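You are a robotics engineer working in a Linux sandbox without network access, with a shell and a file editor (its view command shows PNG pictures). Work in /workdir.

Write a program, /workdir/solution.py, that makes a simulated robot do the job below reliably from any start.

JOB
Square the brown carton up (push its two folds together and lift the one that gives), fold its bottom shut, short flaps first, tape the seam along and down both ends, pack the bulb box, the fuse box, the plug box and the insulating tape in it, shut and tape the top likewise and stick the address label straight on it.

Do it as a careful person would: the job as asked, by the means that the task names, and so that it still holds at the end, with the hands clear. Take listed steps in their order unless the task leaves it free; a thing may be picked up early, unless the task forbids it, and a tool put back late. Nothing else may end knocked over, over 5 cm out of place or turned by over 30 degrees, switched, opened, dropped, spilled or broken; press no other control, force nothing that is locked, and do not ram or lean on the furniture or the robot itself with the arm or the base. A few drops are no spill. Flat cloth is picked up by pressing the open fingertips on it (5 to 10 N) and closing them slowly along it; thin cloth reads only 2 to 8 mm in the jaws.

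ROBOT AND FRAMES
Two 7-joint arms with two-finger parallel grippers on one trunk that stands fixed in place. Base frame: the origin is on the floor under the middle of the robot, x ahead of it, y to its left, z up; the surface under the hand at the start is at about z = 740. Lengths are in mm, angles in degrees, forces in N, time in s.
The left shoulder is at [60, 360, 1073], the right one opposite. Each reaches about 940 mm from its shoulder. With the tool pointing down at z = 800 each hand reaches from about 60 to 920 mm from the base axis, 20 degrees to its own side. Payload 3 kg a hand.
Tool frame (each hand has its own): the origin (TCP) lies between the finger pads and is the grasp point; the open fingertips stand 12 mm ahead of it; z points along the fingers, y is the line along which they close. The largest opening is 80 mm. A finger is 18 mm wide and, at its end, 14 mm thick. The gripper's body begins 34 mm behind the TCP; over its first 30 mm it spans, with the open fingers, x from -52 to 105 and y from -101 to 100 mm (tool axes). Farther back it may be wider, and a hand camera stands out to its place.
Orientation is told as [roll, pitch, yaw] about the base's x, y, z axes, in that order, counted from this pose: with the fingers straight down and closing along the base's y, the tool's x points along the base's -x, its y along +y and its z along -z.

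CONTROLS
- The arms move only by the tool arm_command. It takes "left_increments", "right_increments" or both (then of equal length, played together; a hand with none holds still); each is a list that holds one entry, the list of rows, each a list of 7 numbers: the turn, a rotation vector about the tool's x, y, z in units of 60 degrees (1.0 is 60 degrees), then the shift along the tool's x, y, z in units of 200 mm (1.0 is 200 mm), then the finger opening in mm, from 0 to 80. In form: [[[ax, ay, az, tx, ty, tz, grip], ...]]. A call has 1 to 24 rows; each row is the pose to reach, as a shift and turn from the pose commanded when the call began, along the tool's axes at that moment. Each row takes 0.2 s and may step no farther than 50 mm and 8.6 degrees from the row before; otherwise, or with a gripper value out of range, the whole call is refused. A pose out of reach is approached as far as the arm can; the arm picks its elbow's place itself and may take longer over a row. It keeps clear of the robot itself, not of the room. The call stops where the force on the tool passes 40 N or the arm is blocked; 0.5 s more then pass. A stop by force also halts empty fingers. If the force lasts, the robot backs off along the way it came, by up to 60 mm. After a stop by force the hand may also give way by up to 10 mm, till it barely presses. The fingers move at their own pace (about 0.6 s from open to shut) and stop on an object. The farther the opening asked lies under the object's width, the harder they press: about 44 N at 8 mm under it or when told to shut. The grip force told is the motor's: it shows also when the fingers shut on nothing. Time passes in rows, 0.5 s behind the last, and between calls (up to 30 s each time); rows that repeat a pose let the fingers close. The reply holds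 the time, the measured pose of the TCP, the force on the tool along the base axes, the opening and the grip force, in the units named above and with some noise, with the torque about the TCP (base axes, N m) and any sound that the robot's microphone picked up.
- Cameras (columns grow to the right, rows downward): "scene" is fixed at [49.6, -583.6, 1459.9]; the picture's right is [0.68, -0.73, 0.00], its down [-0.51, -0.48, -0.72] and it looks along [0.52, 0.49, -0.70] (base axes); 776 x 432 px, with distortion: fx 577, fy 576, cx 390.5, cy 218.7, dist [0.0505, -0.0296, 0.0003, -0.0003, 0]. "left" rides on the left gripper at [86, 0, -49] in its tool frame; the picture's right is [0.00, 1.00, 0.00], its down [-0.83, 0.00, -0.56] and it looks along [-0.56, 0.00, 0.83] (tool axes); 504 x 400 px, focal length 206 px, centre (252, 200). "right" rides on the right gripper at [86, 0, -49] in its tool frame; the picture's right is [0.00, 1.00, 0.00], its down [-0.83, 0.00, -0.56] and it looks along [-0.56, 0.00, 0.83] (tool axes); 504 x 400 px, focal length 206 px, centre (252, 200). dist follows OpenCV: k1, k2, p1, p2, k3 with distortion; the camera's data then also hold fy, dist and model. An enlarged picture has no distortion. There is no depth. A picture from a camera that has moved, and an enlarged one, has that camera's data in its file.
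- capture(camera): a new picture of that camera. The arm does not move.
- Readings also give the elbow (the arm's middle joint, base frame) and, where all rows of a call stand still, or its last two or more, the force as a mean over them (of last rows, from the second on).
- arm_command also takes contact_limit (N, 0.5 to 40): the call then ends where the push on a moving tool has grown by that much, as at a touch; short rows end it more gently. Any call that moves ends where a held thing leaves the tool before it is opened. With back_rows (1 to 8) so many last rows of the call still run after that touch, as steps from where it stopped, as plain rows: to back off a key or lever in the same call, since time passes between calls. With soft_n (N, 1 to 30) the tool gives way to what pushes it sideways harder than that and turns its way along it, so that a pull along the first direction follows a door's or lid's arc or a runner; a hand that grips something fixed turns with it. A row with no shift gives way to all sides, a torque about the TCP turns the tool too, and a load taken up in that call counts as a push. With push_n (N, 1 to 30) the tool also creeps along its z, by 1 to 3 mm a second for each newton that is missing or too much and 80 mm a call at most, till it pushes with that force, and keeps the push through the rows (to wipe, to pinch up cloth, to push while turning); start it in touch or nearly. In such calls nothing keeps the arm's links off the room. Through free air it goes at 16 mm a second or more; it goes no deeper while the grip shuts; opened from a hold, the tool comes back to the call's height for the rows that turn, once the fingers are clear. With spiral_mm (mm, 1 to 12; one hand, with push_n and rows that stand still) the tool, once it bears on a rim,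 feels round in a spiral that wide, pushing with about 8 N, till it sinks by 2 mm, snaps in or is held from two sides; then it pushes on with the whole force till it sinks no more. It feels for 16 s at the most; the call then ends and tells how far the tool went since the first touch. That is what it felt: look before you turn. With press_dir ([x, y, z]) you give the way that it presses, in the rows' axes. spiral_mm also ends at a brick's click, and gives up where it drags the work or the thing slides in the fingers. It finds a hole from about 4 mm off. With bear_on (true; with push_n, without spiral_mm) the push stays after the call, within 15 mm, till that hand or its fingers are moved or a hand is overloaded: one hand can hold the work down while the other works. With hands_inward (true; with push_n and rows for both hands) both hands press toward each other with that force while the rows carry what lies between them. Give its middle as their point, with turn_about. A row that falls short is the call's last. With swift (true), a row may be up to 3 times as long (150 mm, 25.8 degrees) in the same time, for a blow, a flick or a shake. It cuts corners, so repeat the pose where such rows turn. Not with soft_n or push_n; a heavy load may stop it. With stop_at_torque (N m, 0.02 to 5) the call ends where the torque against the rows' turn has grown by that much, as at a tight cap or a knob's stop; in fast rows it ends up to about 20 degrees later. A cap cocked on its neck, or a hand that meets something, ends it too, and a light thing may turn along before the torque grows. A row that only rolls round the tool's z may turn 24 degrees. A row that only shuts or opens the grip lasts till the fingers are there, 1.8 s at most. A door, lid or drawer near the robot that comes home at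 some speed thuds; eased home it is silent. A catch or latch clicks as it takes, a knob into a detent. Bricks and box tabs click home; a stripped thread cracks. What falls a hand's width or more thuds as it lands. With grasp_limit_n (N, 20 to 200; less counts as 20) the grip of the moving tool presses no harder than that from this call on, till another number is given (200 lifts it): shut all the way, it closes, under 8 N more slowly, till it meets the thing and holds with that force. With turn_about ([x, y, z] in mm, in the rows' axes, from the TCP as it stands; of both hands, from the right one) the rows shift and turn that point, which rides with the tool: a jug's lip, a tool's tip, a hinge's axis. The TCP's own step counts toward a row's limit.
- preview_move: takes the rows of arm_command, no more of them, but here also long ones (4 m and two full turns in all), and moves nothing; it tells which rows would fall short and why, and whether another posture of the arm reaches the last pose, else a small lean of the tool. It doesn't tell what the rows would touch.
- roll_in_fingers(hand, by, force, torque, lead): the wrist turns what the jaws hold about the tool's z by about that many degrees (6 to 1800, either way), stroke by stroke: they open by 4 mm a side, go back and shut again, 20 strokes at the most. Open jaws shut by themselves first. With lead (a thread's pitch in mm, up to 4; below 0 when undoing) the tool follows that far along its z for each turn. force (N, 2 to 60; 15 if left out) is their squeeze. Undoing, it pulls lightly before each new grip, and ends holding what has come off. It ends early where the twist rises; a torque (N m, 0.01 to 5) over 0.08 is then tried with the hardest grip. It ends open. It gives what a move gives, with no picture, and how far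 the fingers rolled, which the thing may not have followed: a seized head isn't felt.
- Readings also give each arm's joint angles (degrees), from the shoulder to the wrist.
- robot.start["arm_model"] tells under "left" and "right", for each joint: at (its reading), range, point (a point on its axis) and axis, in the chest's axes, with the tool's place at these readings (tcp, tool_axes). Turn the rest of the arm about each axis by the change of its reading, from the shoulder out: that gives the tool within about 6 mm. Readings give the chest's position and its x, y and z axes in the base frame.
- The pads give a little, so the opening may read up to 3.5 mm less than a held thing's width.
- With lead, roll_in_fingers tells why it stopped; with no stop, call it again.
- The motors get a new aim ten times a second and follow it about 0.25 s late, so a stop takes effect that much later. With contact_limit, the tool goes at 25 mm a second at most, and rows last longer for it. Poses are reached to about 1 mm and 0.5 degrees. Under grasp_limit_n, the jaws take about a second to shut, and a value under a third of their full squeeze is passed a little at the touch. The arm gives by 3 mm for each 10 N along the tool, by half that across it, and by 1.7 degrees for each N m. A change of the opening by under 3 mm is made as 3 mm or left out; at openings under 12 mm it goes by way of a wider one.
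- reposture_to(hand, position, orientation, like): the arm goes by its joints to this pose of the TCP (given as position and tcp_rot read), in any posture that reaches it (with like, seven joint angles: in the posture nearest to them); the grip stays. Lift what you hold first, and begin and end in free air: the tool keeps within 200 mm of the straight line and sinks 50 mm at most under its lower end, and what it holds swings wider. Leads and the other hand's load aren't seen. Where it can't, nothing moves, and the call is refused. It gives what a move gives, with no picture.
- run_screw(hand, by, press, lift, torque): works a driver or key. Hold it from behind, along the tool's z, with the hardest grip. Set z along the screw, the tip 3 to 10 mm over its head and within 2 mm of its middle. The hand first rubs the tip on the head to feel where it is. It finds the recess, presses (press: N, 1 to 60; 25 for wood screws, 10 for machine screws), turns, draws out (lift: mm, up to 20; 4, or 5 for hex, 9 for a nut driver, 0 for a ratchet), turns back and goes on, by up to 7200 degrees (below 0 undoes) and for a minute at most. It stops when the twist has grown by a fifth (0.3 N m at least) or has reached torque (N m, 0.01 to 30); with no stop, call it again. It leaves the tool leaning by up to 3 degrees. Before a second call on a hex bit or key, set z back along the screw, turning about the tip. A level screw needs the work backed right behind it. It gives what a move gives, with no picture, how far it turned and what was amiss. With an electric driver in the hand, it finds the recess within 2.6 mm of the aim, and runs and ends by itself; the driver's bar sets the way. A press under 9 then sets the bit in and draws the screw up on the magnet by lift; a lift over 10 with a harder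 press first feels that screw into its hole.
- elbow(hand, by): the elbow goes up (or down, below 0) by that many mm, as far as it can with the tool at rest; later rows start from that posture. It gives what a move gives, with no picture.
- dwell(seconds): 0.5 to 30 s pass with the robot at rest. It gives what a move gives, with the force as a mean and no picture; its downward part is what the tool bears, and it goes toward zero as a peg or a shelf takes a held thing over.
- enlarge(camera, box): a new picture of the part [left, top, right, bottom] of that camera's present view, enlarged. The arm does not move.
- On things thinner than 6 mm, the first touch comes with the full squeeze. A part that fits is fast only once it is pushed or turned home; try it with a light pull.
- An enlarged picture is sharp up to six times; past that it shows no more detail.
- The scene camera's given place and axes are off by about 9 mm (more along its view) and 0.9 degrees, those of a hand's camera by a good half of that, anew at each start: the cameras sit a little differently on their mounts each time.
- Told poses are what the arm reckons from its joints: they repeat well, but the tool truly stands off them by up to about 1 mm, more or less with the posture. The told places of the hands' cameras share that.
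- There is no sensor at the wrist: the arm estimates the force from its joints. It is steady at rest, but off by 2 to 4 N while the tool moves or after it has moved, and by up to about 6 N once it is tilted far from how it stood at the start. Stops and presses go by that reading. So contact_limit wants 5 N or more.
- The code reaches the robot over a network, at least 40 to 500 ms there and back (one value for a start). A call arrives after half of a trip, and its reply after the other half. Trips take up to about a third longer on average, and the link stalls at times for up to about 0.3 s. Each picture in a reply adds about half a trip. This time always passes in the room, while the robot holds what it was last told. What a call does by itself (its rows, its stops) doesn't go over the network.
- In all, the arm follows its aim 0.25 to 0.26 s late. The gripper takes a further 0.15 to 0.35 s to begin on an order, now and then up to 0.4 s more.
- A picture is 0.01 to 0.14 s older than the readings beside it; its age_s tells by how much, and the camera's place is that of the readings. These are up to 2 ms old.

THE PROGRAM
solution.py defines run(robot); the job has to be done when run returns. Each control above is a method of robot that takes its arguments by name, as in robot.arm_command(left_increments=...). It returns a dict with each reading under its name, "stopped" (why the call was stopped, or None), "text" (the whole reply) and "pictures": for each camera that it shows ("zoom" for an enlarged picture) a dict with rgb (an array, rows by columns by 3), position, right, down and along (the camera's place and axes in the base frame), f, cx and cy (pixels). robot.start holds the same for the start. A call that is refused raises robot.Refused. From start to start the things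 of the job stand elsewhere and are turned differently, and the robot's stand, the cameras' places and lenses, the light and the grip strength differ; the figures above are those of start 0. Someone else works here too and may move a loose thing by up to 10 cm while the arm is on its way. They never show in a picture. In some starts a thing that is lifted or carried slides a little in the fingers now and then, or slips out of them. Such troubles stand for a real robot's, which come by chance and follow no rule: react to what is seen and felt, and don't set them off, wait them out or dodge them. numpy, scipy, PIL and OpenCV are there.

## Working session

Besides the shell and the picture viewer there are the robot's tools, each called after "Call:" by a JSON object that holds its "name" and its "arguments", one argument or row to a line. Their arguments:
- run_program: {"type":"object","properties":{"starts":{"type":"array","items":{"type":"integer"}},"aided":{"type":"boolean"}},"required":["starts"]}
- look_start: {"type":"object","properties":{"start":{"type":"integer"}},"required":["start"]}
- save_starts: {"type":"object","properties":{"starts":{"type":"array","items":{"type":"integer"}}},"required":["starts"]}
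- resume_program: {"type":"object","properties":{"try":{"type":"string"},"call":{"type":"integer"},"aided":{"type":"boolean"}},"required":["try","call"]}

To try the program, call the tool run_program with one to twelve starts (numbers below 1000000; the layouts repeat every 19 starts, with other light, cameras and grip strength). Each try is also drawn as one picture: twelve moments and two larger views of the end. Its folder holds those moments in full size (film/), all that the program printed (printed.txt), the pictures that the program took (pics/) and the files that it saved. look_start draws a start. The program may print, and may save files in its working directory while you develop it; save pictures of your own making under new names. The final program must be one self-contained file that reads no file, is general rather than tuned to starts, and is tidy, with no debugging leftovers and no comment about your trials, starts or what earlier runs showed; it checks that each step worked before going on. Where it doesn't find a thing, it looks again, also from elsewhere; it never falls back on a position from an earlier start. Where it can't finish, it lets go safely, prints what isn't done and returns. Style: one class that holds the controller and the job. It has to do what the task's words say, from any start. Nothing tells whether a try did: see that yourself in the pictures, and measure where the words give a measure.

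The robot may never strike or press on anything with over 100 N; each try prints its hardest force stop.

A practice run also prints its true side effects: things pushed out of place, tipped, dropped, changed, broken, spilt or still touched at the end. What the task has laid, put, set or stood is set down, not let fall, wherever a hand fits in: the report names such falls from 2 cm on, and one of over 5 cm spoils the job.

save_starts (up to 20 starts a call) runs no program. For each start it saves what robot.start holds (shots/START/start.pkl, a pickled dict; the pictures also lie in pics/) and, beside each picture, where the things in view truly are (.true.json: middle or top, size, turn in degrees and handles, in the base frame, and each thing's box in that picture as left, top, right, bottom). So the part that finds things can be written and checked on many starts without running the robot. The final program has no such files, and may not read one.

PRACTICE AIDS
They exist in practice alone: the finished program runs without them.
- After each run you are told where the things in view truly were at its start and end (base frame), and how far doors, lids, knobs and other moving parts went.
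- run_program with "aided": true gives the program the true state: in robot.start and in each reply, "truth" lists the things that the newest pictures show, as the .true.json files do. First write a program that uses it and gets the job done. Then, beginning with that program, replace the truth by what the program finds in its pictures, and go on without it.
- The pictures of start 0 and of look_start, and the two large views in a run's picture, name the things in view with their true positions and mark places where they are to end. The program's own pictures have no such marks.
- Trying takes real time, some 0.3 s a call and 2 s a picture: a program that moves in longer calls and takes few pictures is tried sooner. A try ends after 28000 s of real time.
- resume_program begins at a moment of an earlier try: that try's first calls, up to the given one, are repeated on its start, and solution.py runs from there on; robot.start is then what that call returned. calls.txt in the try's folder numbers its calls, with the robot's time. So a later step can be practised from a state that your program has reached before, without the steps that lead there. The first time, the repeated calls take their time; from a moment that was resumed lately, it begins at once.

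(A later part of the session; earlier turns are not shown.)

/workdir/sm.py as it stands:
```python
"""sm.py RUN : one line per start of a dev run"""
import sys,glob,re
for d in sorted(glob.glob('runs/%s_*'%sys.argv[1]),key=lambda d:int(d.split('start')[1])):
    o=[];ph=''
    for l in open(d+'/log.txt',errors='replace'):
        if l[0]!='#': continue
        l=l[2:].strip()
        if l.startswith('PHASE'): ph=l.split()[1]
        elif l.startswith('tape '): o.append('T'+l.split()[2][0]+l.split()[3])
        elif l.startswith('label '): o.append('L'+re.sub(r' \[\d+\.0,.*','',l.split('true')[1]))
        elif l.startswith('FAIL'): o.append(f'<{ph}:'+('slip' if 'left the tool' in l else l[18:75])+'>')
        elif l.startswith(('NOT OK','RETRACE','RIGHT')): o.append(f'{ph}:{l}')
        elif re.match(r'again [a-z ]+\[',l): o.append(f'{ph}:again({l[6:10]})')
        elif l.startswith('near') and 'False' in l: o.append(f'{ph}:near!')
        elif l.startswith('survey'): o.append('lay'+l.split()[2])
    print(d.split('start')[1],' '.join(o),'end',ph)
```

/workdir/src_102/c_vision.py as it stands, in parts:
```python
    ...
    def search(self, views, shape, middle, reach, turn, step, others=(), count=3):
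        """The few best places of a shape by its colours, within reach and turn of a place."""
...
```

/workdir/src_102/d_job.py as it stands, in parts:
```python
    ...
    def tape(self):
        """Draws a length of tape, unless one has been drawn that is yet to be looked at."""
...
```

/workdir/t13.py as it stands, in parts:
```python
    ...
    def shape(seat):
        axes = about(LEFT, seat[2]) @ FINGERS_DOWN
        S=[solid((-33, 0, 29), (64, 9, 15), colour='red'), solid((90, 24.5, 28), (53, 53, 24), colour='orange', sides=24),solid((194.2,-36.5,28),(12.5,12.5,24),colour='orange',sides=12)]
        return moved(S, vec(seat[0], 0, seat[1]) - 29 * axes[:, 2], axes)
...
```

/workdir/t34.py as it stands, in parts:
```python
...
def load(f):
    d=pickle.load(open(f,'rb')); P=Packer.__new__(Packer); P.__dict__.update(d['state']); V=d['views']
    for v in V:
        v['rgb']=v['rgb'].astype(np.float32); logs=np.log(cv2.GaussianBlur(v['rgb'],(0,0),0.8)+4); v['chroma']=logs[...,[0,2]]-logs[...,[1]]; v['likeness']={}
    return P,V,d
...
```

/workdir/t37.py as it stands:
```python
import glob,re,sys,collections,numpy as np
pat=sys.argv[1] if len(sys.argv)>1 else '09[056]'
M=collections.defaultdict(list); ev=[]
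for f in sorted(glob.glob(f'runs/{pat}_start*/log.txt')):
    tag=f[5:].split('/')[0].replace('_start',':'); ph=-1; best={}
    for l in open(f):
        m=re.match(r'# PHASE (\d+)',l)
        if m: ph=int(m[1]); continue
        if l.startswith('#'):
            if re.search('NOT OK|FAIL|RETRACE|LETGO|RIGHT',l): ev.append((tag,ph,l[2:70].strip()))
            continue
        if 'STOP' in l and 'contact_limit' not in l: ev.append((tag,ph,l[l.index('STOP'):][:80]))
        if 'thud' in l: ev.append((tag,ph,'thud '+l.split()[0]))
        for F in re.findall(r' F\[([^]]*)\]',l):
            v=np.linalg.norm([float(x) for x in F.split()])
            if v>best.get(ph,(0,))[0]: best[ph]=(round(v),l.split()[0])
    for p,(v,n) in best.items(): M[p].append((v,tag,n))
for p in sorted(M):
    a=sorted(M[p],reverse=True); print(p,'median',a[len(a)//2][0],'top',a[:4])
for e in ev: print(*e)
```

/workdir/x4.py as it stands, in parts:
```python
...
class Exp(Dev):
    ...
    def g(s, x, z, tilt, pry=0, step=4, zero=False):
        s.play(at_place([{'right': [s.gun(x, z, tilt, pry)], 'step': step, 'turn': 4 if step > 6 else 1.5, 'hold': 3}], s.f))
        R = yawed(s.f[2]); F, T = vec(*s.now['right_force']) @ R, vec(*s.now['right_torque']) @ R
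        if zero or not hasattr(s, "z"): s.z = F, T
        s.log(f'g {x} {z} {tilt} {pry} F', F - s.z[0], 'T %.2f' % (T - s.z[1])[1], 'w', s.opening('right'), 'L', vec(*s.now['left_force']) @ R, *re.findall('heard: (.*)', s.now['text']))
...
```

```bash
cd /workdir && python3 sm.py 102 | cut -c1-420; python3 t37.py 102; for f in runs/102_start*/log.txt; do echo -n "${f:5:12} "; grep -A40 "PHASE 8" $f | grep "carton upright" | head -1 | cut -c17-75; done
```

```text
100 lay5 TT3 TT3 TT3 TT3 L [6.6 34.5 0.1] end 20
101 lay6 TT3 TT3 TT3 TT3 L [1.8 34.8 -0.5] end 20
102 lay7 TT3 TT3 <12:slip> 12:again(plug) TT3 TT3 L [1.7 34.8 0.3] end 20
104 lay9 TT3 TT3 <11:slip> 11:again(fuse) <11:slip> 11:again(fuse) <12:slip> 12:again(plug) TT3 TT3 L [7.5 36.6 -0.3] end 20
106 lay11 TT3 TT3 12:RETRACE 12:again(plug) TT3 TT3 L [2.4 36.6 0.8] end 20
108 lay13 TT3 TT3 TT3 TT3 L [6.7 35.1 -1.2] end 20
109 lay14 TT3 TT3 TT3 TT3 L [5.7 36.1 0.1] end 20
110 lay15 TT3 TT3 TT3 TT3 L [5.4 34.4 0.3] end 20
112 lay17 TT3 TT2 5:NOT OK TT3 TT3 TT3 TT3 L [2.7 36.1 0.4] end 20
116 lay2 TT3 TT3 TT3 TT3 L [3.8 38 0.4] end 20
0 median 4 top [(5, '102:110', '1'), (5, '102:106', '4'), (4, '102:116', '58'), (4, '102:109', '20')]
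1 median 31 top [(32, '102:110', '79'), (31, '102:116', '82'), (31, '102:112', '79'), (31, '102:109', '104')]
2 median 12 top [(15, '102:109', '126'), (15, '102:100', '91'), (14, '102:104', '102'), (13, '102:108', '117')]
3 median 6 top [(7, '102:110', '119'), (7, '102:100', '104'), (6, '102:116', '123'), (6, '102:112', '118')]
4 median 9 top [(11, '102:110', '147'), (10, '102:101', '150'), (9, '102:116', '150'), (9, '102:112', '146')]
5 median 10 top [(13, '102:116', '212'), (13, '102:109', '216'), (12, '102:112', '231'), (11, '102:106', '193')]
7 median 12 top [(16, '102:109', '287'), (16, '102:108', '272'), (15, '102:104', '263'), (14, '102:100', '246')]
8 median 18 top [(22, '102:104', '283'), (20, '102:110', '285'), (20, '102:100', '265'), (19, '102:109', '306')]
9 median 6 top [(7, '102:116', '297'), (7, '102:110', '301'), (7, '102:109', '322'), (7, '102:100', '281')]
10 median 3 top [(5, '102:109', '336'), (5, '102:106', '326'), (5, '102:102', '321'), (4, '102:116', '307')]
11 median 3 top [(4, '102:109', '360'), (4, '102:108', '332'), (4, '102:106', '338'), (4, '102:104', '357')]
12 median 6 top [(16, '102:112', '469'), (14, '102:108', '366'), (7, '102:109', '387'), (7, '102:104', '433')]
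13 median 4 top [(5, '102:109', '392'), (5, '102:108', '377'), (5, '102:106', '422'), (5, '102:102', '441')]
14 median 4 top [(5, '102:110', '389'), (5, '102:109', '425'), (5, '102:108', '404'), (5, '102:102', '458')]
15 median 7 top [(9, '102:102', '484'), (8, '102:116', '423'), (8, '102:109', '453'), (8, '102:106', '475')]
16 median 9 top [(10, '102:110', '452'), (9, '102:112', '557'), (9, '102:109', '482'), (9, '102:108', '462')]
17 median 11 top [(15, '102:101', '535'), (14, '102:104', '627'), (13, '102:106', '549'), (12, '102:110', '518')]
18 median 12 top [(15, '102:104', '735'), (14, '102:102', '704'), (13, '102:110', '638'), (13, '102:109', '652')]
20 median 2 top [(3, '102:110', '650'), (2, '102:116', '642'), (2, '102:112', '751'), (2, '102:109', '671')]
102:102 12 STOP stopped (right hand): the held thing left the tool; the commanded pose is n
102:102 12 thud 362
102:102 12 FAIL RuntimeError('stopped (right hand): the held thing left the too
102:102 12 LETGO ('right', 'plug box')
102:104 11 STOP stopped in row 4 (right hand): the held thing left the tool; the commanded 
102:104 11 FAIL RuntimeError('stopped in row 4 (right hand): the held thing lef
102:104 11 LETGO ('right', 'fuse box')
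102:104 11 STOP stopped (right hand): the held thing left the tool; the commanded pose is n
102:104 11 thud 358
102:104 11 FAIL RuntimeError('stopped (right hand): the held thing left the too
102:104 11 LETGO ('right', 'fuse box')
102:104 12 STOP stopped in row 4 (left hand): the held thing left the tool; the commanded p
102:104 12 FAIL RuntimeError('stopped in row 4 (left hand): the held thing left
102:104 12 LETGO ('left', 'plug box')
102:106 12 RETRACE
102:112 5 NOT OK
102_start100  [582.3 -227.5 -0.6] moved [-3.7 -1 -0.6] err [-1.7 -0.5 -0
102_start101  [534 -185.7 -1 ] moved [-12 0.1 -1 ] err [-1.5 1.3 0 ] ske
102_start102  [517.2 -204.6 -0.8] moved [0.2 -0.3 -0.8] err [1.2 0.9 0.2
102_start104  [557 -205.2 -1.9] moved [-2 -3.6 -1.9] err [0 -1.2 0.1] sk
102_start106  [564.6 -323.9 -1.2] moved [-0.4 -1.3 -1.2] err [-0.9 1.1 -
102_start108  [595 -182.7 -1.5] moved [-0 -3.1 -1.5] err [0.5 -0.2 0.5] 
102_start109  [556.4 -153.7 -0.9] moved [-2.6 -1.5 -0.9] err [-1.6 0.3 0
102_start110  [518.3 -348.9 -0.1] moved [1.3 0.8 -0.1] err [-1.2 0.6 -0.
102_start112  [555.7 -254.5 0.4] moved [-6.3 -0.8 0.4] err [-0.3 -1 0.4]
102_start116  [566.3 -164.1 -0.1] moved [1.3 -0.3 -0.1] err [-2.2 -0.1 -
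```

```bash
cd /workdir && sed -n '/    def top(self/,/    def whole_stroke/p;/    def press_tail/,/    def fetch_gun/p' src/d_job.py; ls runs/102_start112/*tape.pkl runs/096_start79/*tape.pkl; sed -n '/PHASE 5/,/NOT OK/p' runs/102_start112/log.txt | sed -E 's/ T\[[^]]*\]//g; s/ q\[[^]]*\]//g' | grep -v repost | cut -c1-150 | sed -n '14,72p'
```

```text
    def top(self):
        return MIDDLE_LEVEL[self.stance] + LONG_WALL + CARD / 2

    def wielding(self, pose):
        """The hand's pose that gives the held gun a pose."""
        return touching(pose[0], pose[1] @ about(LEFT, -self.seat[2]), vec(self.seat[0], 0, self.seat[1]), pose[2])

    def hold_gun(self, seat):
        self.seat = seat
        self.loads['right'] = np.column_stack([GUN_SPHERES[:, :3] @ about(LEFT, -seat[2]) + (seat[0], 0, seat[1]),
                                               GUN_SPHERES[:, 3]])

    def rolling(self, x, z, tilt, pry=0):
        """The pose that has the roller so far beyond and above the middle of the carton's top.  With pry the
        hand turns on against the grip, which then presses the roller to a wall like a spring."""
        along, aside = vec(-sin(tilt), 0, -cos(tilt)), vec(cos(tilt), 0, -sin(tilt))
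        position, axes, opening = self.wielding(
            touching(vec(x, 0, self.top() + z), axes_from(np.cross(-along, aside), aside), ROLLER, 0))
        return position, axes @ yawed(pry), opening

    def holding_down(self, x, z, azimuth):
        """One fingertip on each long flap, with the hand leaning toward an azimuth."""
        axes = yawed(azimuth) @ about(LEFT, 28) @ yawed(180) @ FINGERS_DOWN
        return touching(vec(x, 0, self.top() + z), axes, vec(9, 0, 12), 80)

    def taping(self, level=ROLLER_RADIUS, near=-ROLLER_OUT, pry=12):
        """The stroke, part by part.  The roller goes up the far end, along the seam at a level, down the near
        end and away till the tape parts.  The left hand holds the flaps down ahead of it, then behind it."""
        gun, holder, far = self.rolling, self.holding_down, ROLLER_OUT
        return {
            'to far end': [{'left': [holder(-50, 100, 126)], 'right': [gun(140, 110, -6)]},
                           {'left': [holder(-50, 40, 126)]}, {'left': [holder(-50, -4, 126)], 'step': 8, 'hold': 2},
                           {'right': [gun(140, 40, -6), gun(136, -44, -6)], 'step': 15}],
            'up': [{'right': [gun(far, -44, -6, pry), gun(far, -8, -6, pry)]}],
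            'to top': [{'right': [gun(far, -8, -6), gun(far + 5, -8, -6)], 'step': 4, 'turn': 3},
                       {'right': [gun(far + 5, 26, -8), gun(96, 26, -11)], 'step': 8, 'hold': 1}],
            'tacking': [{'right': [gun(96, level, -11), gun(50, level, -11)], 'step': 5, 'hold': 2}],
            'along': [{'left': [holder(-50, 20, 126)], 'step': 6}, {'left': [shifted(holder(0, 60, 100), 150 * LEFT)]},
                      {'right': [gun(-104, level, -11)], 'step': 7, 'hold': 2},
                      {'right': [gun(-104, level + 12, -11), gun(-125, 26, -35)], 'step': 8},
                      {'left': [holder(60, 50, 80)]}, {'left': [holder(60, -4, 80)], 'step': 6, 'hold': 2},
                      {'right': [gun(-far - 12, 22, -72), gun(-far - 12, -7, -72)], 'step': 10, 'turn': 4, 'hold': 2}],
            'down': [{'right': [gun(near, -7, -72, -pry), gun(near, -42, -72, -pry)]}],
            'away': [{'right': [gun(near - 24, -40, -72, -pry), gun(near - 48, -35, -60), gun(-210, -35, -30),
                                gun(-250, -35, 0)], 'step': 10, 'turn': 4, 'hold': 1},
                     {'right': [gun(-250, 100, 0)], 'step': 25}, {'left': [holder(60, 130, 80)], 'step': 15}]}

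    def whole_stroke(self):
    def press_tail(self, pose_of, heights):
        """Rolls tape onto an end wall.  At each height the hand pries on till the tape is heard to unroll, or
        till something else than the jaws gives way.  Gives the last pry."""
        pry, shut = 0, self.opening('right')
        for height in heights:
            rips = self.rips
            for pry in np.arange(pry, 21, 1.5):
                self.play([{'right': [pose_of(height, pry)], 'step': 4, 'hold': 2}])
                if self.rips > rips or pry - 2.9 * (self.opening('right') - shut) > 6.5:
                    break
        return pry

    def stroke(self):
        """Draws one length of tape.  The roller feels for the carton's top and for its near end."""
        frame = self.frame_of(False)

        def gun(*row):
            return pose_at(self.rolling(*row), frame)

        def go(part, **felt):
            self.play(at_place(self.taping(**felt)[part], frame))

        self.stage(at_place(self.whole_stroke(), frame))
        self.see_gun()
        self.stage(at_place(self.whole_stroke(), frame))
        go('to far end')
        self.press_tail(lambda z, pry: gun(ROLLER_OUT, z, -6, pry), (-44, -27, -8))
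        go('to top')
        rips, levels = self.rips, np.arange(21, 2, -1.5)
        level = levels[self.feel('right', [gun(96, z, -11) for z in levels], lambda force, _: force[2] > 8.5)]
        go('tacking', level=level)
        if self.rips == rips:
            raise RuntimeError('the tape does not stick')
        go('along', level=level)
        rips, walls = self.rips, np.arange(-9, 16, 1.5) - ROLLER_OUT
        near = walls[self.feel('right', [gun(x, -7, -72) for x in walls], lambda force, parted: (
            self.rips > rips or parted > 0.5 or force @ heading(frame[2]) < -8))]
        pry = self.press_tail(lambda z, pry: gun(near, z - min(pry, 6), -72, -pry), (-7, -25, -43)[self.rips > rips:])
        go('away', near=near, pry=pry)

    def tape_seen(self, end):
        """Whether tape covers one half of the seam, and on how many of three spots down that end it lies.
        Glare can hide it, so what isn't seen is looked for from another side too."""
        frame = self.frame_of(False) + (0, 0, 90 - 90 * end)
        origin, axes = vec(frame[0], frame[1], self.top()), yawed(frame[2])
        wall = HALF_LENGTH + CARD
        corner = origin + axes @ vec(wall, 0, -10)
        spots = [(x, 0) for x in range(15, 101, 17)] + [(wall, z) for z in (-13, -30, -48)]

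        def band(view, x, z):
            """Whether the colour changes at one edge of the band at least."""
            points = np.array([[(x, y + dy, z + dz) for dy in range(-3, 4) for dz in (-2, 0, 2)]
                               for y in (-34, -14, 14, 34)])
            colours = np.median(self.sample(view['chroma'], self.project(view, origin + points @ axes.T), np.nan), 1)
            return (np.linalg.norm(colours[[1, 2]] - colours[[0, 3]], axis=1) > 0.17).any()

        seen, azimuths = np.zeros(len(spots), bool), frame[2] + 180 + np.arange(-60, 61, 20)
        for _ in range(2):
            hand = self.face(corner, (230, 280), azimuths, (45, 55))
            view = self.look(hand, [solid(corner, ORIGIN)], 110)
            seen |= [band(view, *spot) for spot in spots]
            if seen[:6].sum() > 3 and seen[6:].all():
                break
            along = view['axes'][:, 2]
            azimuths = azimuths[np.abs(wrap(azimuths - np.degrees(np.arctan2(along[1], along[0])))) > 30]
        return seen[:6].sum() > 3, seen[6:].sum()

    def taped(self):
        """Whether tape lies along the seam and down both ends.  After a second stroke, shorter tails will do."""
        self.see_carton({'flaps': SHUT})
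        seams, tails = zip(*map(self.tape_seen, (1, -1)))
        if not any(seams):
            self.see_carton({'flaps': SPRUNG})
        return all(seams) and min(tails) >= (3 if self.strokes < 2 else 2)

    def tape(self):
        """Draws a length of tape, unless one has been drawn that is yet to be looked at."""
        if self.strokes == self.strokes_seen:
            self.fetch_gun()
            if self.stroke_costs([self.frame_of(False)], 150)[0] >= NO_GO:
                self.carry_to_tape()
            self.take_gun()
            self.stroke()
            self.strokes += 1
            self.return_gun()
        done = self.taped()
        self.strokes_seen = self.strokes
        return done

    def fetch_gun(self):
runs/096_start79/v256_tape.pkl
runs/096_start79/v260_tape.pkl
runs/096_start79/v263_tape.pkl
runs/096_start79/v360_tape.pkl
runs/096_start79/v364_tape.pkl
runs/096_start79/v680_tape.pkl
runs/096_start79/v686_tape.pkl
runs/102_start112/v258_tape.pkl
runs/102_start112/v263_tape.pkl
runs/102_start112/v266_tape.pkl
runs/102_start112/v365_tape.pkl
runs/102_start112/v370_tape.pkl
runs/102_start112/v667_tape.pkl
runs/102_start112/v673_tape.pkl
192 arm_com t443   |l [411 -241 1032] [0 -28 -14] F[0 -1 -1] w80.0 g0 |r [567 -105 1202] [21 73 -30] F[-2 5 -4] w22.0 g41
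193 arm_com t444   |l [410 -241 973] [0 -28 -14] F[1 -1 0] w80.0 g0
194 arm_com t446   |l [411 -241 934] [0 -28 -14] F[1 -1 9] w79.6 g0
195 arm_com t449   |r [564 -108 1048] [21 73 -30] F[-2 4 -3] w22.0 g41
196 arm_com t451   |r [556 -114 1047] [21 73 -30] F[-2 5 -5] w22.0 g41
197 arm_com t453   |r [556 -114 1048] [17 73 -34] F[0 5 -5] w22.0 g41
198 arm_com t454   |r [557 -114 1048] [16 73 -36] F[1 8 -6] w22.0 g41 >>heard: rip
199 arm_com t456   |r [557 -114 1065] [16 73 -36] F[1 7 -5] w22.0 g41 >>heard: rip
200 arm_com t458   |r [556 -114 1084] [16 73 -36] F[1 7 -5] w22.0 g41 >>heard: rip
# tail pry 3.0 rips 3 w 22.0
201 arm_com t460   |r [560 -112 1084] [20 73 -31] F[-2 4 -4] w22.0 g41
202 arm_com t463   |r [522 -143 1119] [34 71 -17] F[-1 4 -4] w22.0 g41
203 arm_com t465   |r [522 -143 1113] [34 71 -17] F[-2 4 -3] w22.0 g41
204 arm_com t466   |r [521 -143 1112] [34 71 -17] F[-2 4 -4] w22.0 g41
205 arm_com t468   |r [521 -143 1110] [34 71 -17] F[-2 4 -3] w22.0 g42
206 arm_com t469   |r [521 -143 1109] [34 71 -17] F[-2 4 -3] w22.0 g41
207 arm_com t470   |r [521 -143 1108] [34 71 -17] F[-2 4 -3] w22.0 g41
208 arm_com t472   |r [521 -143 1106] [34 71 -17] F[-2 5 -4] w22.0 g41
209 arm_com t473   |r [521 -143 1106] [34 71 -17] F[-2 5 1] w22.0 g41 >>heard: rip
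210 arm_com t475   |r [521 -143 1105] [35 71 -17] F[-2 5 7] w22.0 g41
# felt 7 w 22.0
211 arm_com t478   |r [487 -172 1105] [35 70 -16] F[-1 6 8] w22.0 g41 >>heard: rip, rip
212 arm_com t480   |l [410 -240 953] [0 -28 -14] F[1 0 -1] w80.0 g0
213 arm_com t482   |l [352 -94 993] [0 -28 -40] F[0 0 -1] w80.0 g0
214 arm_com t488   |r [368 -272 1105] [35 70 -16] F[-1 5 5] w22.0 g41 >>heard: rip, rip, rip, rip
215 arm_com t491   |r [297 -331 1105] [68 52 13] F[-1 6 -5] w22.0 g41
216 arm_com t494   |l [493 -172 982] [0 -28 -60] F[1 -1 -1] w80.0 g0
217 arm_com t497   |l [493 -172 933] [0 -28 -60] F[0 -2 8] w80.0 g0
218 arm_com t502   |r [224 -392 998] [85 17 23] F[-2 6 -4] w22.0 g41
219 arm_com t503   |r [226 -391 998] [85 17 23] F[-3 6 -4] w22.0 g41
220 arm_com t504   |r [227 -390 999] [85 17 23] F[-3 6 -4] w22.0 g40
221 arm_com t506   |r [228 -389 998] [85 17 23] F[-3 6 -4] w22.0 g41
222 arm_com t507   |r [229 -387 999] [85 17 23] F[-2 6 -4] w22.0 g41
223 arm_com t509   |r [230 -387 998] [85 17 23] F[-2 6 -4] w22.0 g41
224 arm_com t510   |r [231 -386 999] [85 17 23] F[-2 6 -4] w22.0 g41 >>heard: rip
# felt 5 w 22.0
225 arm_com t512   |r [232 -386 980] [85 18 23] F[-2 4 -5] w22.0 g41
226 arm_com t514   |r [231 -386 979] [85 16 23] F[-4 2 -4] w22.0 g41 >>heard: rip
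227 arm_com t516   |r [231 -386 961] [85 16 23] F[-5 2 -4] w22.0 g41
228 arm_com t517   |r [231 -387 959] [85 15 23] F[-6 1 -4] w22.0 g41
229 arm_com t519   |r [230 -387 958] [85 14 23] F[-9 0 -4] w22.0 g41
230 arm_com t520   |r [230 -387 957] [84 12 23] F[-10 0 -5] w22.0 g41
231 arm_com t522   |r [230 -387 957] [85 11 23] F[-10 0 -6] w22.0 g41
# tail pry 7.5 rips 1 w 22.0
232 arm_com t527   |r [282 -343 1054] [1 74 -49] F[-3 4 -5] w22.0 g41 >>heard: snap
233 arm_com t528   |r [282 -344 1054] [1 74 -49] F[-3 4 -6] w22.0 g41
234 arm_com t530   |r [281 -344 1189] [0 74 -50] F[-1 4 -5] w22.0 g41
235 arm_com t534   |l [494 -171 1063] [0 -28 -60] F[0 -1 -2] w80.0 g0
243 arm_com t549   |r [432 -553 812] [0 -16 10] F[0 2 -5] w22.0 g40
244 arm_com t553 {'contact_limit': 12}  |r [432 -554 770] [0 -17 10] F[-1 0 -4] w22.0 g41
245 arm_com t556   |r [431 -554 767] [0 -16 10] F[0 0 -1] w34.0 g0
246 arm_com t557   |r [424 -554 768] [0 -16 10] F[0 0 -2] w44.0 g0
247 arm_com t560   |r [417 -555 917] [0 -16 10] F[0 0 -1] w44.0 g0
248 enlarge t0 {'camera': 'right'} 
# near tape gun True [3.5 -1.3 0.4] [412.3 -558.2 10.3] err [3.4 2.1 0.3] q0.30
252 arm_com t568   |l [379 -82 1118] [0 -1 -62] F[0 0 -1] w80.0 g0 |r [371 -329 1118] [0 -1 58] F[1 1 -1] w80.0 g0
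253 enlarge t0 {'camera': 'left'} 
254 enlarge t0 {'camera': 'right'} 
# carton inverted [445.6 -205.1 -138.8] moved [-0.8 2.8 1.3] err [0.6 -1.6 0.2] skew 1.8 [90 90 90 90] in0.82 W88/92/88 F90/90/90/90 z866.0 tilt90
```

```bash
cd /workdir && python3 - <<'E'
import pickle,glob,numpy as np,cv2
ims=[]
for d in ('102_start112','096_start79'):
    fs=sorted(glob.glob(f'runs/{d}/*tape.pkl'))
    row=[]
    for f in fs[:5]:
        x=pickle.load(open(f,'rb'))
        if x['end']==-1:
            im=x['views'][0]['rgb']; im=cv2.resize(im,(560,int(560*im.shape[0]/im.shape[1]))); cv2.putText(im,f[5:],(5,15),0,0.5,(255,255,0),1); row.append(im)
    row=(row+[row[0]*0]*3)[:3]
    ims.append(np.hstack(row))
cv2.imwrite('v/a.png',np.vstack(ims)[...,::-1])
E
```

```text
(no output)
```

View /workdir/v/a.png

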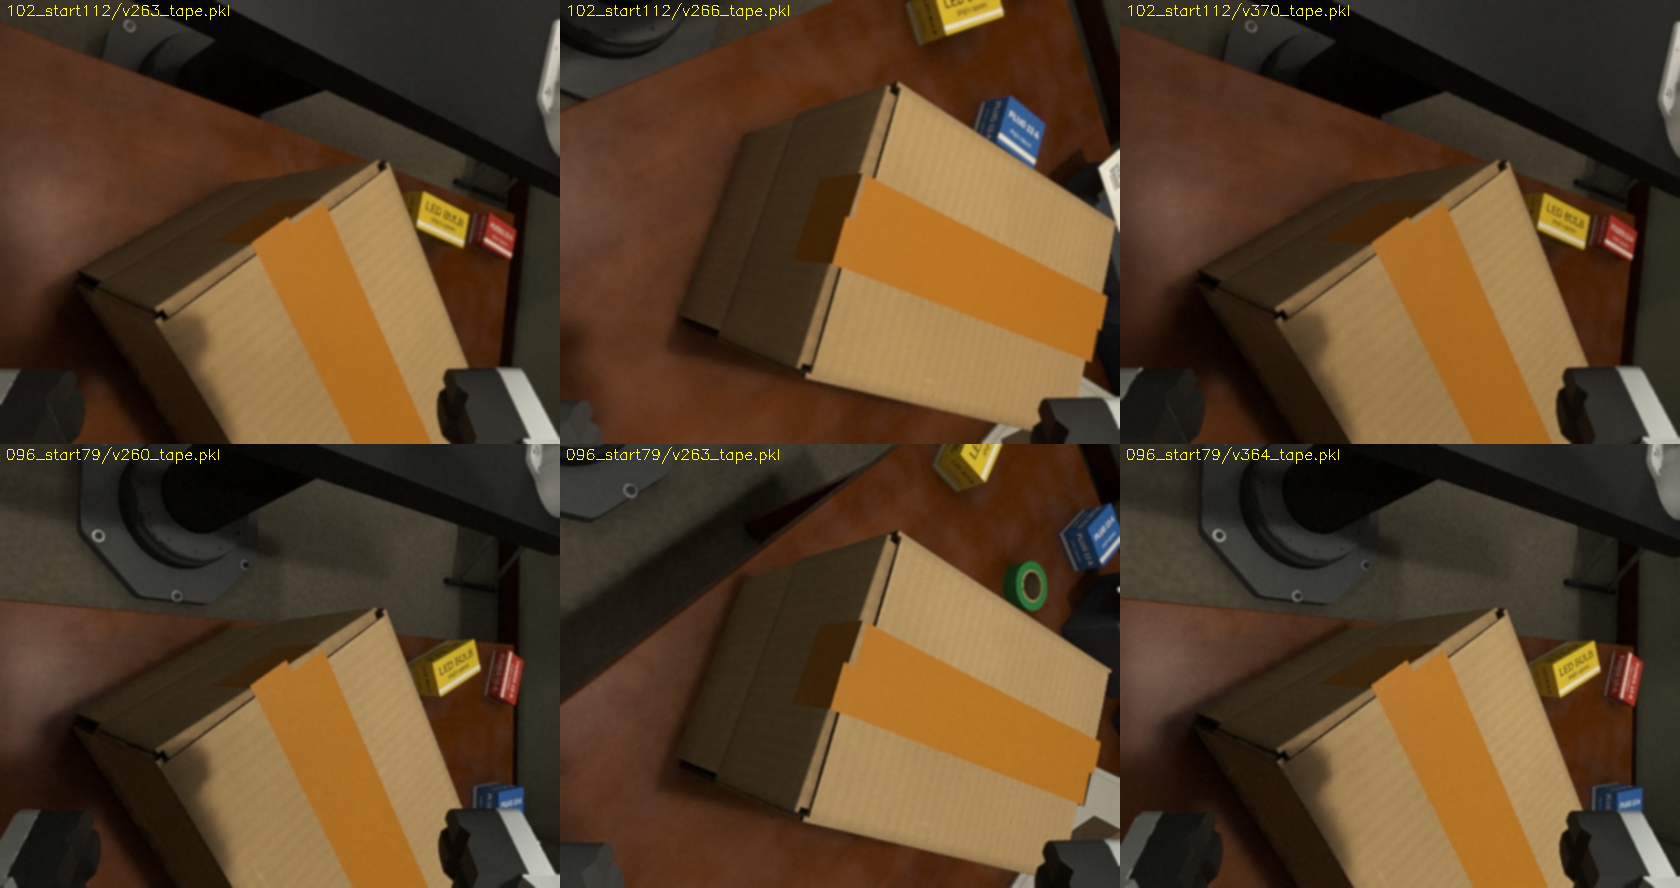

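```bash
cd /workdir && cat > t38.py <<'E'
import glob,re,sys,numpy as np
for f in sorted(sum((glob.glob(f'runs/{p}_start*/log.txt') for p in sys.argv[1:]),[])):
    L=open(f).read().split('\n'); tag=f[5:].split('/')[0].replace('_start',':')
    gun=None; felt=[]
    for i,l in enumerate(L):
        if l.startswith('# PHASE'): ph=l.split()[2]
        if l.startswith('# gun'): gun=l[11:]; felt=[]
        if l.startswith('# felt'): felt.append((i,l.split()[2]))
        if l.startswith('# tail pry') and len(felt)==2:
            seq=[]
            for m in L[felt[1][0]-1:i]:
                if m.startswith('#'): seq.append('|'); continue
                z=re.search(r'\|r \[\S+ \S+ (\d+)\]',m)[1]; F=np.array(re.search(r' F\[([^]]*)\]',m)[1].split(),float)
                seq.append(z[-2:]+'*'*len(re.findall(r'\brip\b',m)))
            m=re.match(r'\[(.*)\] true \[(.*)\] g(\d+)',gun)
            e=(np.array(m[1].split(),float)-np.array(m[2].split(),float)).round(1) if m else None
            print(tag,ph,'err',e,'g',m and m[3],'felt',felt[0][1],felt[1][1],' '.join(seq))
E
python3 t38.py 095 096 102
```

```text
095:57 5 err [-3.6 -0.4 -1. ] g 41 felt 8 7 98* | 80* 63*
095:57 17 err [ 0.1 -0.2 -0.4] g 41 felt 7 4 24* | 06 05* 87 85 84 82 82
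095:58 5 err [ 0.3  2.  -0.6] g 45 felt 6 4 97* | 80 78* 61*
095:58 17 err [0.  2.2 0.1] g 45 felt 7 7 25* | 07* 89*
095:62 5 err [ 1.   0.  -0.7] g 32 felt 5 5 97* | 80* 61*
095:62 17 err [-2.   0.7 -0.4] g 32 felt 8 6 25* | 07* 90 88*
095:64 5 err [-2.1  0.7 -0.8] g 32 felt 9 6 99* | 81* 62*
095:64 17 err [-2.5 -0.1 -0.4] g 32 felt 8 7 25* | 08* 90*
095:65 5 err [-1.1 -0.7 -0.4] g 42 felt 7 6 98* | 81* 63*
095:66 5 err [ 0.3  1.  -0.7] g 25 felt 6 4 98* | 80* 62*
095:66 17 err [-2.   1.3 -0.9] g 25 felt 8 7 26* | 07* 89*
095:68 5 err [-1.4  1.1 -1. ] g 24 felt 7 4 98* | 80 79* 61*
095:68 17 err [-2.  -0.5 -0.4] g 24 felt 8 4 25* | 07 06 04* 86 85 83 83 83 83
095:70 5 err [-0.7  0.1 -0.5] g 32 felt 7 5 98* | 80* 63*
095:70 17 err [-4.4  1.7 -0.8] g 32 felt 11 7 26* | 08 07* 89 88 86 84 84 84 84
095:74 5 err [ 1.  -0.2 -0.2] g 33 felt 6 4 98* | 80* 62*
095:74 17 err [-1.9  0.8 -0.6] g 33 felt 8 6 25* | 07 06* 88 86 85 83 83 83
095:75 5 err [ 1.   0.9 -1.2] g 23 felt 5 2 97* | 80 78* 60*
095:75 17 err [-3.2  1.7 -0.1] g 23 felt 8 5 26* | 08* 90*
096:78 5 err [ 2.6  3.3 -0.3] g 39 felt 5 4 97* | 79* 61*
096:78 17 err [-0.1  0.3 -0.7] g 39 felt 7 5 25* | 07* 89 87*
096:79 5 err [-5.   0.5 -0.7] g 38 felt 9 7 99* | 82 80* 62 60 59 58 58
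096:79 5 err [-3.6 -0.3 -0.9] g 38 felt 9 8 99* | 82* 63*
096:79 17 err [ 0.2 -1.5 -0.9] g 38 felt 7 5 24* | 07* 88*
096:80 5 err [ 2.6 -1.1 -0.5] g 30 felt 5 2 97* | 79 77* 59*
096:80 17 err [ 1.2 -0.2 -0.6] g 30 felt 6 3 24* | 06 04* 87*
096:82 5 err [ 0.   0.1 -0.7] g 21 felt 5 4 97* | 80* 62*
096:82 17 err [-3.3  1.5 -0.2] g 22 felt 9 7 26* | 08* 90*
096:84 5 err [1.4 0.3 0.2] g 27 felt 5 4 98* | 79* 61*
096:84 17 err [ 0.5  1.2 -1.1] g 27 felt 7 4 24* | 07* 89 87*
096:86 5 err [-2.   0.5 -0.5] g 21 felt 7 6 98* | 80 79* 62*
096:86 17 err [-3.1  1.2 -0.6] g 21 felt 8 7 26* | 07 06* 88 86*
096:88 5 err [ 0.   0.7 -0.5] g 43 felt 7 3 98* | 80* 62*
096:88 17 err [-2.9  1.7 -0.9] g 43 felt 9 7 26* | 08 06* 89 87 85 84 84
096:90 5 err [ 0.4  2.6 -0.5] g 34 felt 6 6 99* | 81* 62*
096:90 17 err [-3.5  1.9 -0.9] g 34 felt 9 9 26* | 09* 90*
096:91 5 err [ 1.5  0.4 -0.5] g 39 felt 6 5 98* | 80* 62*
096:91 17 err [-2.   0.1  0. ] g 39 felt 8 6 25* | 07* 89 87*
096:92 5 err [-0.6 -0.3 -0.2] g 40 felt 7 4 98* | 80* 62*
096:92 17 err [-2.9 -1.8 -0.7] g 40 felt 9 6 26* | 08* 90*
102:100 5 err [0.9 0.5 0.1] g 31 felt 6 4 98* | 80* 62 61*
102:100 17 err [-0.3  0.9 -0.3] g 31 felt 7 6 24* | 07* 89*
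102:101 5 err [-3.3  1.1 -0.8] g 37 felt 9 8 00* | 81* 64*
102:101 17 err [-3.4  0.4 -1.3] g 37 felt 9 8 27* | 09 07* 89 87 86 84 84 84
102:102 5 err [-1.7  1.  -0.5] g 40 felt 8 5 98* | 81* 62*
102:102 17 err [-3.1  1.7 -0.5] g 40 felt 9 5 25* | 08 06* 88 87 85 83 83
102:104 5 err [ 0.4  1.8 -1.2] g 30 felt 6 5 98* | 80* 62*
102:104 17 err [-2.6  1.2 -0.5] g 30 felt 9 7 25* | 08* 90*
102:106 5 err [-0.8  0.2 -0.4] g 20 felt 6 3 98* | 80 78* 60*
102:106 17 err [-0.2  0.9 -0.4] g 20 felt 6 5 24* | 06* 88 87*
102:108 5 err [-4.3  0.5 -0.7] g 39 felt 9 7 99* | 81* 64 62*
102:108 17 err [-4.8  0.8 -0.6] g 39 felt 10 8 26* | 08* 90 89*
102:109 5 err [ 1.2  2.5 -0.6] g 21 felt 4 4 98* | 80* 62*
102:109 17 err [-4.4 -0.4 -0.1] g 21 felt 8 6 26* | 08 07* 88 87*
102:110 5 err [-2.7 -0.8  0. ] g 36 felt 8 5 98* | 80* 63*
102:110 17 err [-1.5 -0.1 -0.6] g 36 felt 8 5 25* | 07 05* 87 85 84 82 82
102:112 5 err [-1.5  0.3 -1.5] g 41 felt 7 5 99* | 80 79* 61 59 58 57 57
102:112 5 err [-2.8  0.1 -1. ] g 41 felt 8 6 99* | 81* 63*
102:112 17 err [-1.9  0.3 -0.7] g 41 felt 8 7 25* | 07* 90*
102:116 5 err [ 1.3  2.  -0.1] g 33 felt 6 5 97* | 80* 62*
102:116 17 err [-1.  -0.6  0. ] g 32 felt 8 6 25* | 07* 89*
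```

```bash
cd /workdir && python3 - <<'E'
import pickle,glob,numpy as np,cv2
row=[]
for d in ('102_start101','102_start102','102_start110','102_start100','102_start104','102_start116'):
    f=sorted(glob.glob(f'runs/{d}/*tape.pkl'))[-1]
    x=pickle.load(open(f,'rb')); im=x['views'][0]['rgb']; h,w=im.shape[:2]
    im=im[h//5:h*4//5,w//6:w*5//6]; im=(255*(im/255)**0.6).astype(np.uint8)
    im=cv2.resize(im,(500,int(500*im.shape[0]/im.shape[1]))); cv2.putText(im,f[5:]+str(x['end']),(5,15),0,0.5,(255,255,0),1); row.append(im)
cv2.imwrite('v/a.png',np.vstack([np.hstack(row[:3]),np.hstack(row[3:])])[...,::-1])
E
grep -h "tail pry" runs/09[56]*/log.txt runs/102*/log.txt | sort | uniq -c | sort -k1,1nr | head -30
```

```text
     13 # tail pry 0.0 rips 2 w 22.0
     13 # tail pry 0.0 rips 2 w 22.1
     13 # tail pry 3.0 rips 3 w 22.1
     10 # tail pry 3.0 rips 3 w 22.0
      7 # tail pry 4.5 rips 3 w 22.0
      6 # tail pry 4.5 rips 3 w 22.1
      5 # tail pry 0.0 rips 2 w 21.9
      5 # tail pry 1.5 rips 2 w 22.0
      4 # tail pry 1.5 rips 2 w 22.1
      4 # tail pry 3.0 rips 3 w 21.9
      4 # tail pry 4.5 rips 3 w 22.3
      3 # tail pry 0.0 rips 2 w 21.8
      3 # tail pry 3.0 rips 3 w 21.8
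      3 # tail pry 7.5 rips 1 w 22.1
      3 # tail pry 7.5 rips 3 w 23.0
      2 # tail pry 1.5 rips 2 w 21.8
      2 # tail pry 3.0 rips 2 w 22.6
      2 # tail pry 4.5 rips 3 w 22.2
      2 # tail pry 6.0 rips 3 w 22.9
      1 # tail pry 1.5 rips 2 w 21.9
      1 # tail pry 1.5 rips 2 w 22.2
      1 # tail pry 1.5 rips 2 w 22.3
      1 # tail pry 1.5 rips 2 w 22.6
      1 # tail pry 10.5 rips 1 w 22.9
      1 # tail pry 10.5 rips 1 w 23.0
      1 # tail pry 10.5 rips 3 w 24.1
      1 # tail pry 4.5 rips 3 w 22.4
      1 # tail pry 6.0 rips 3 w 22.2
      1 # tail pry 6.0 rips 3 w 22.5
      1 # tail pry 6.0 rips 3 w 22.7
```

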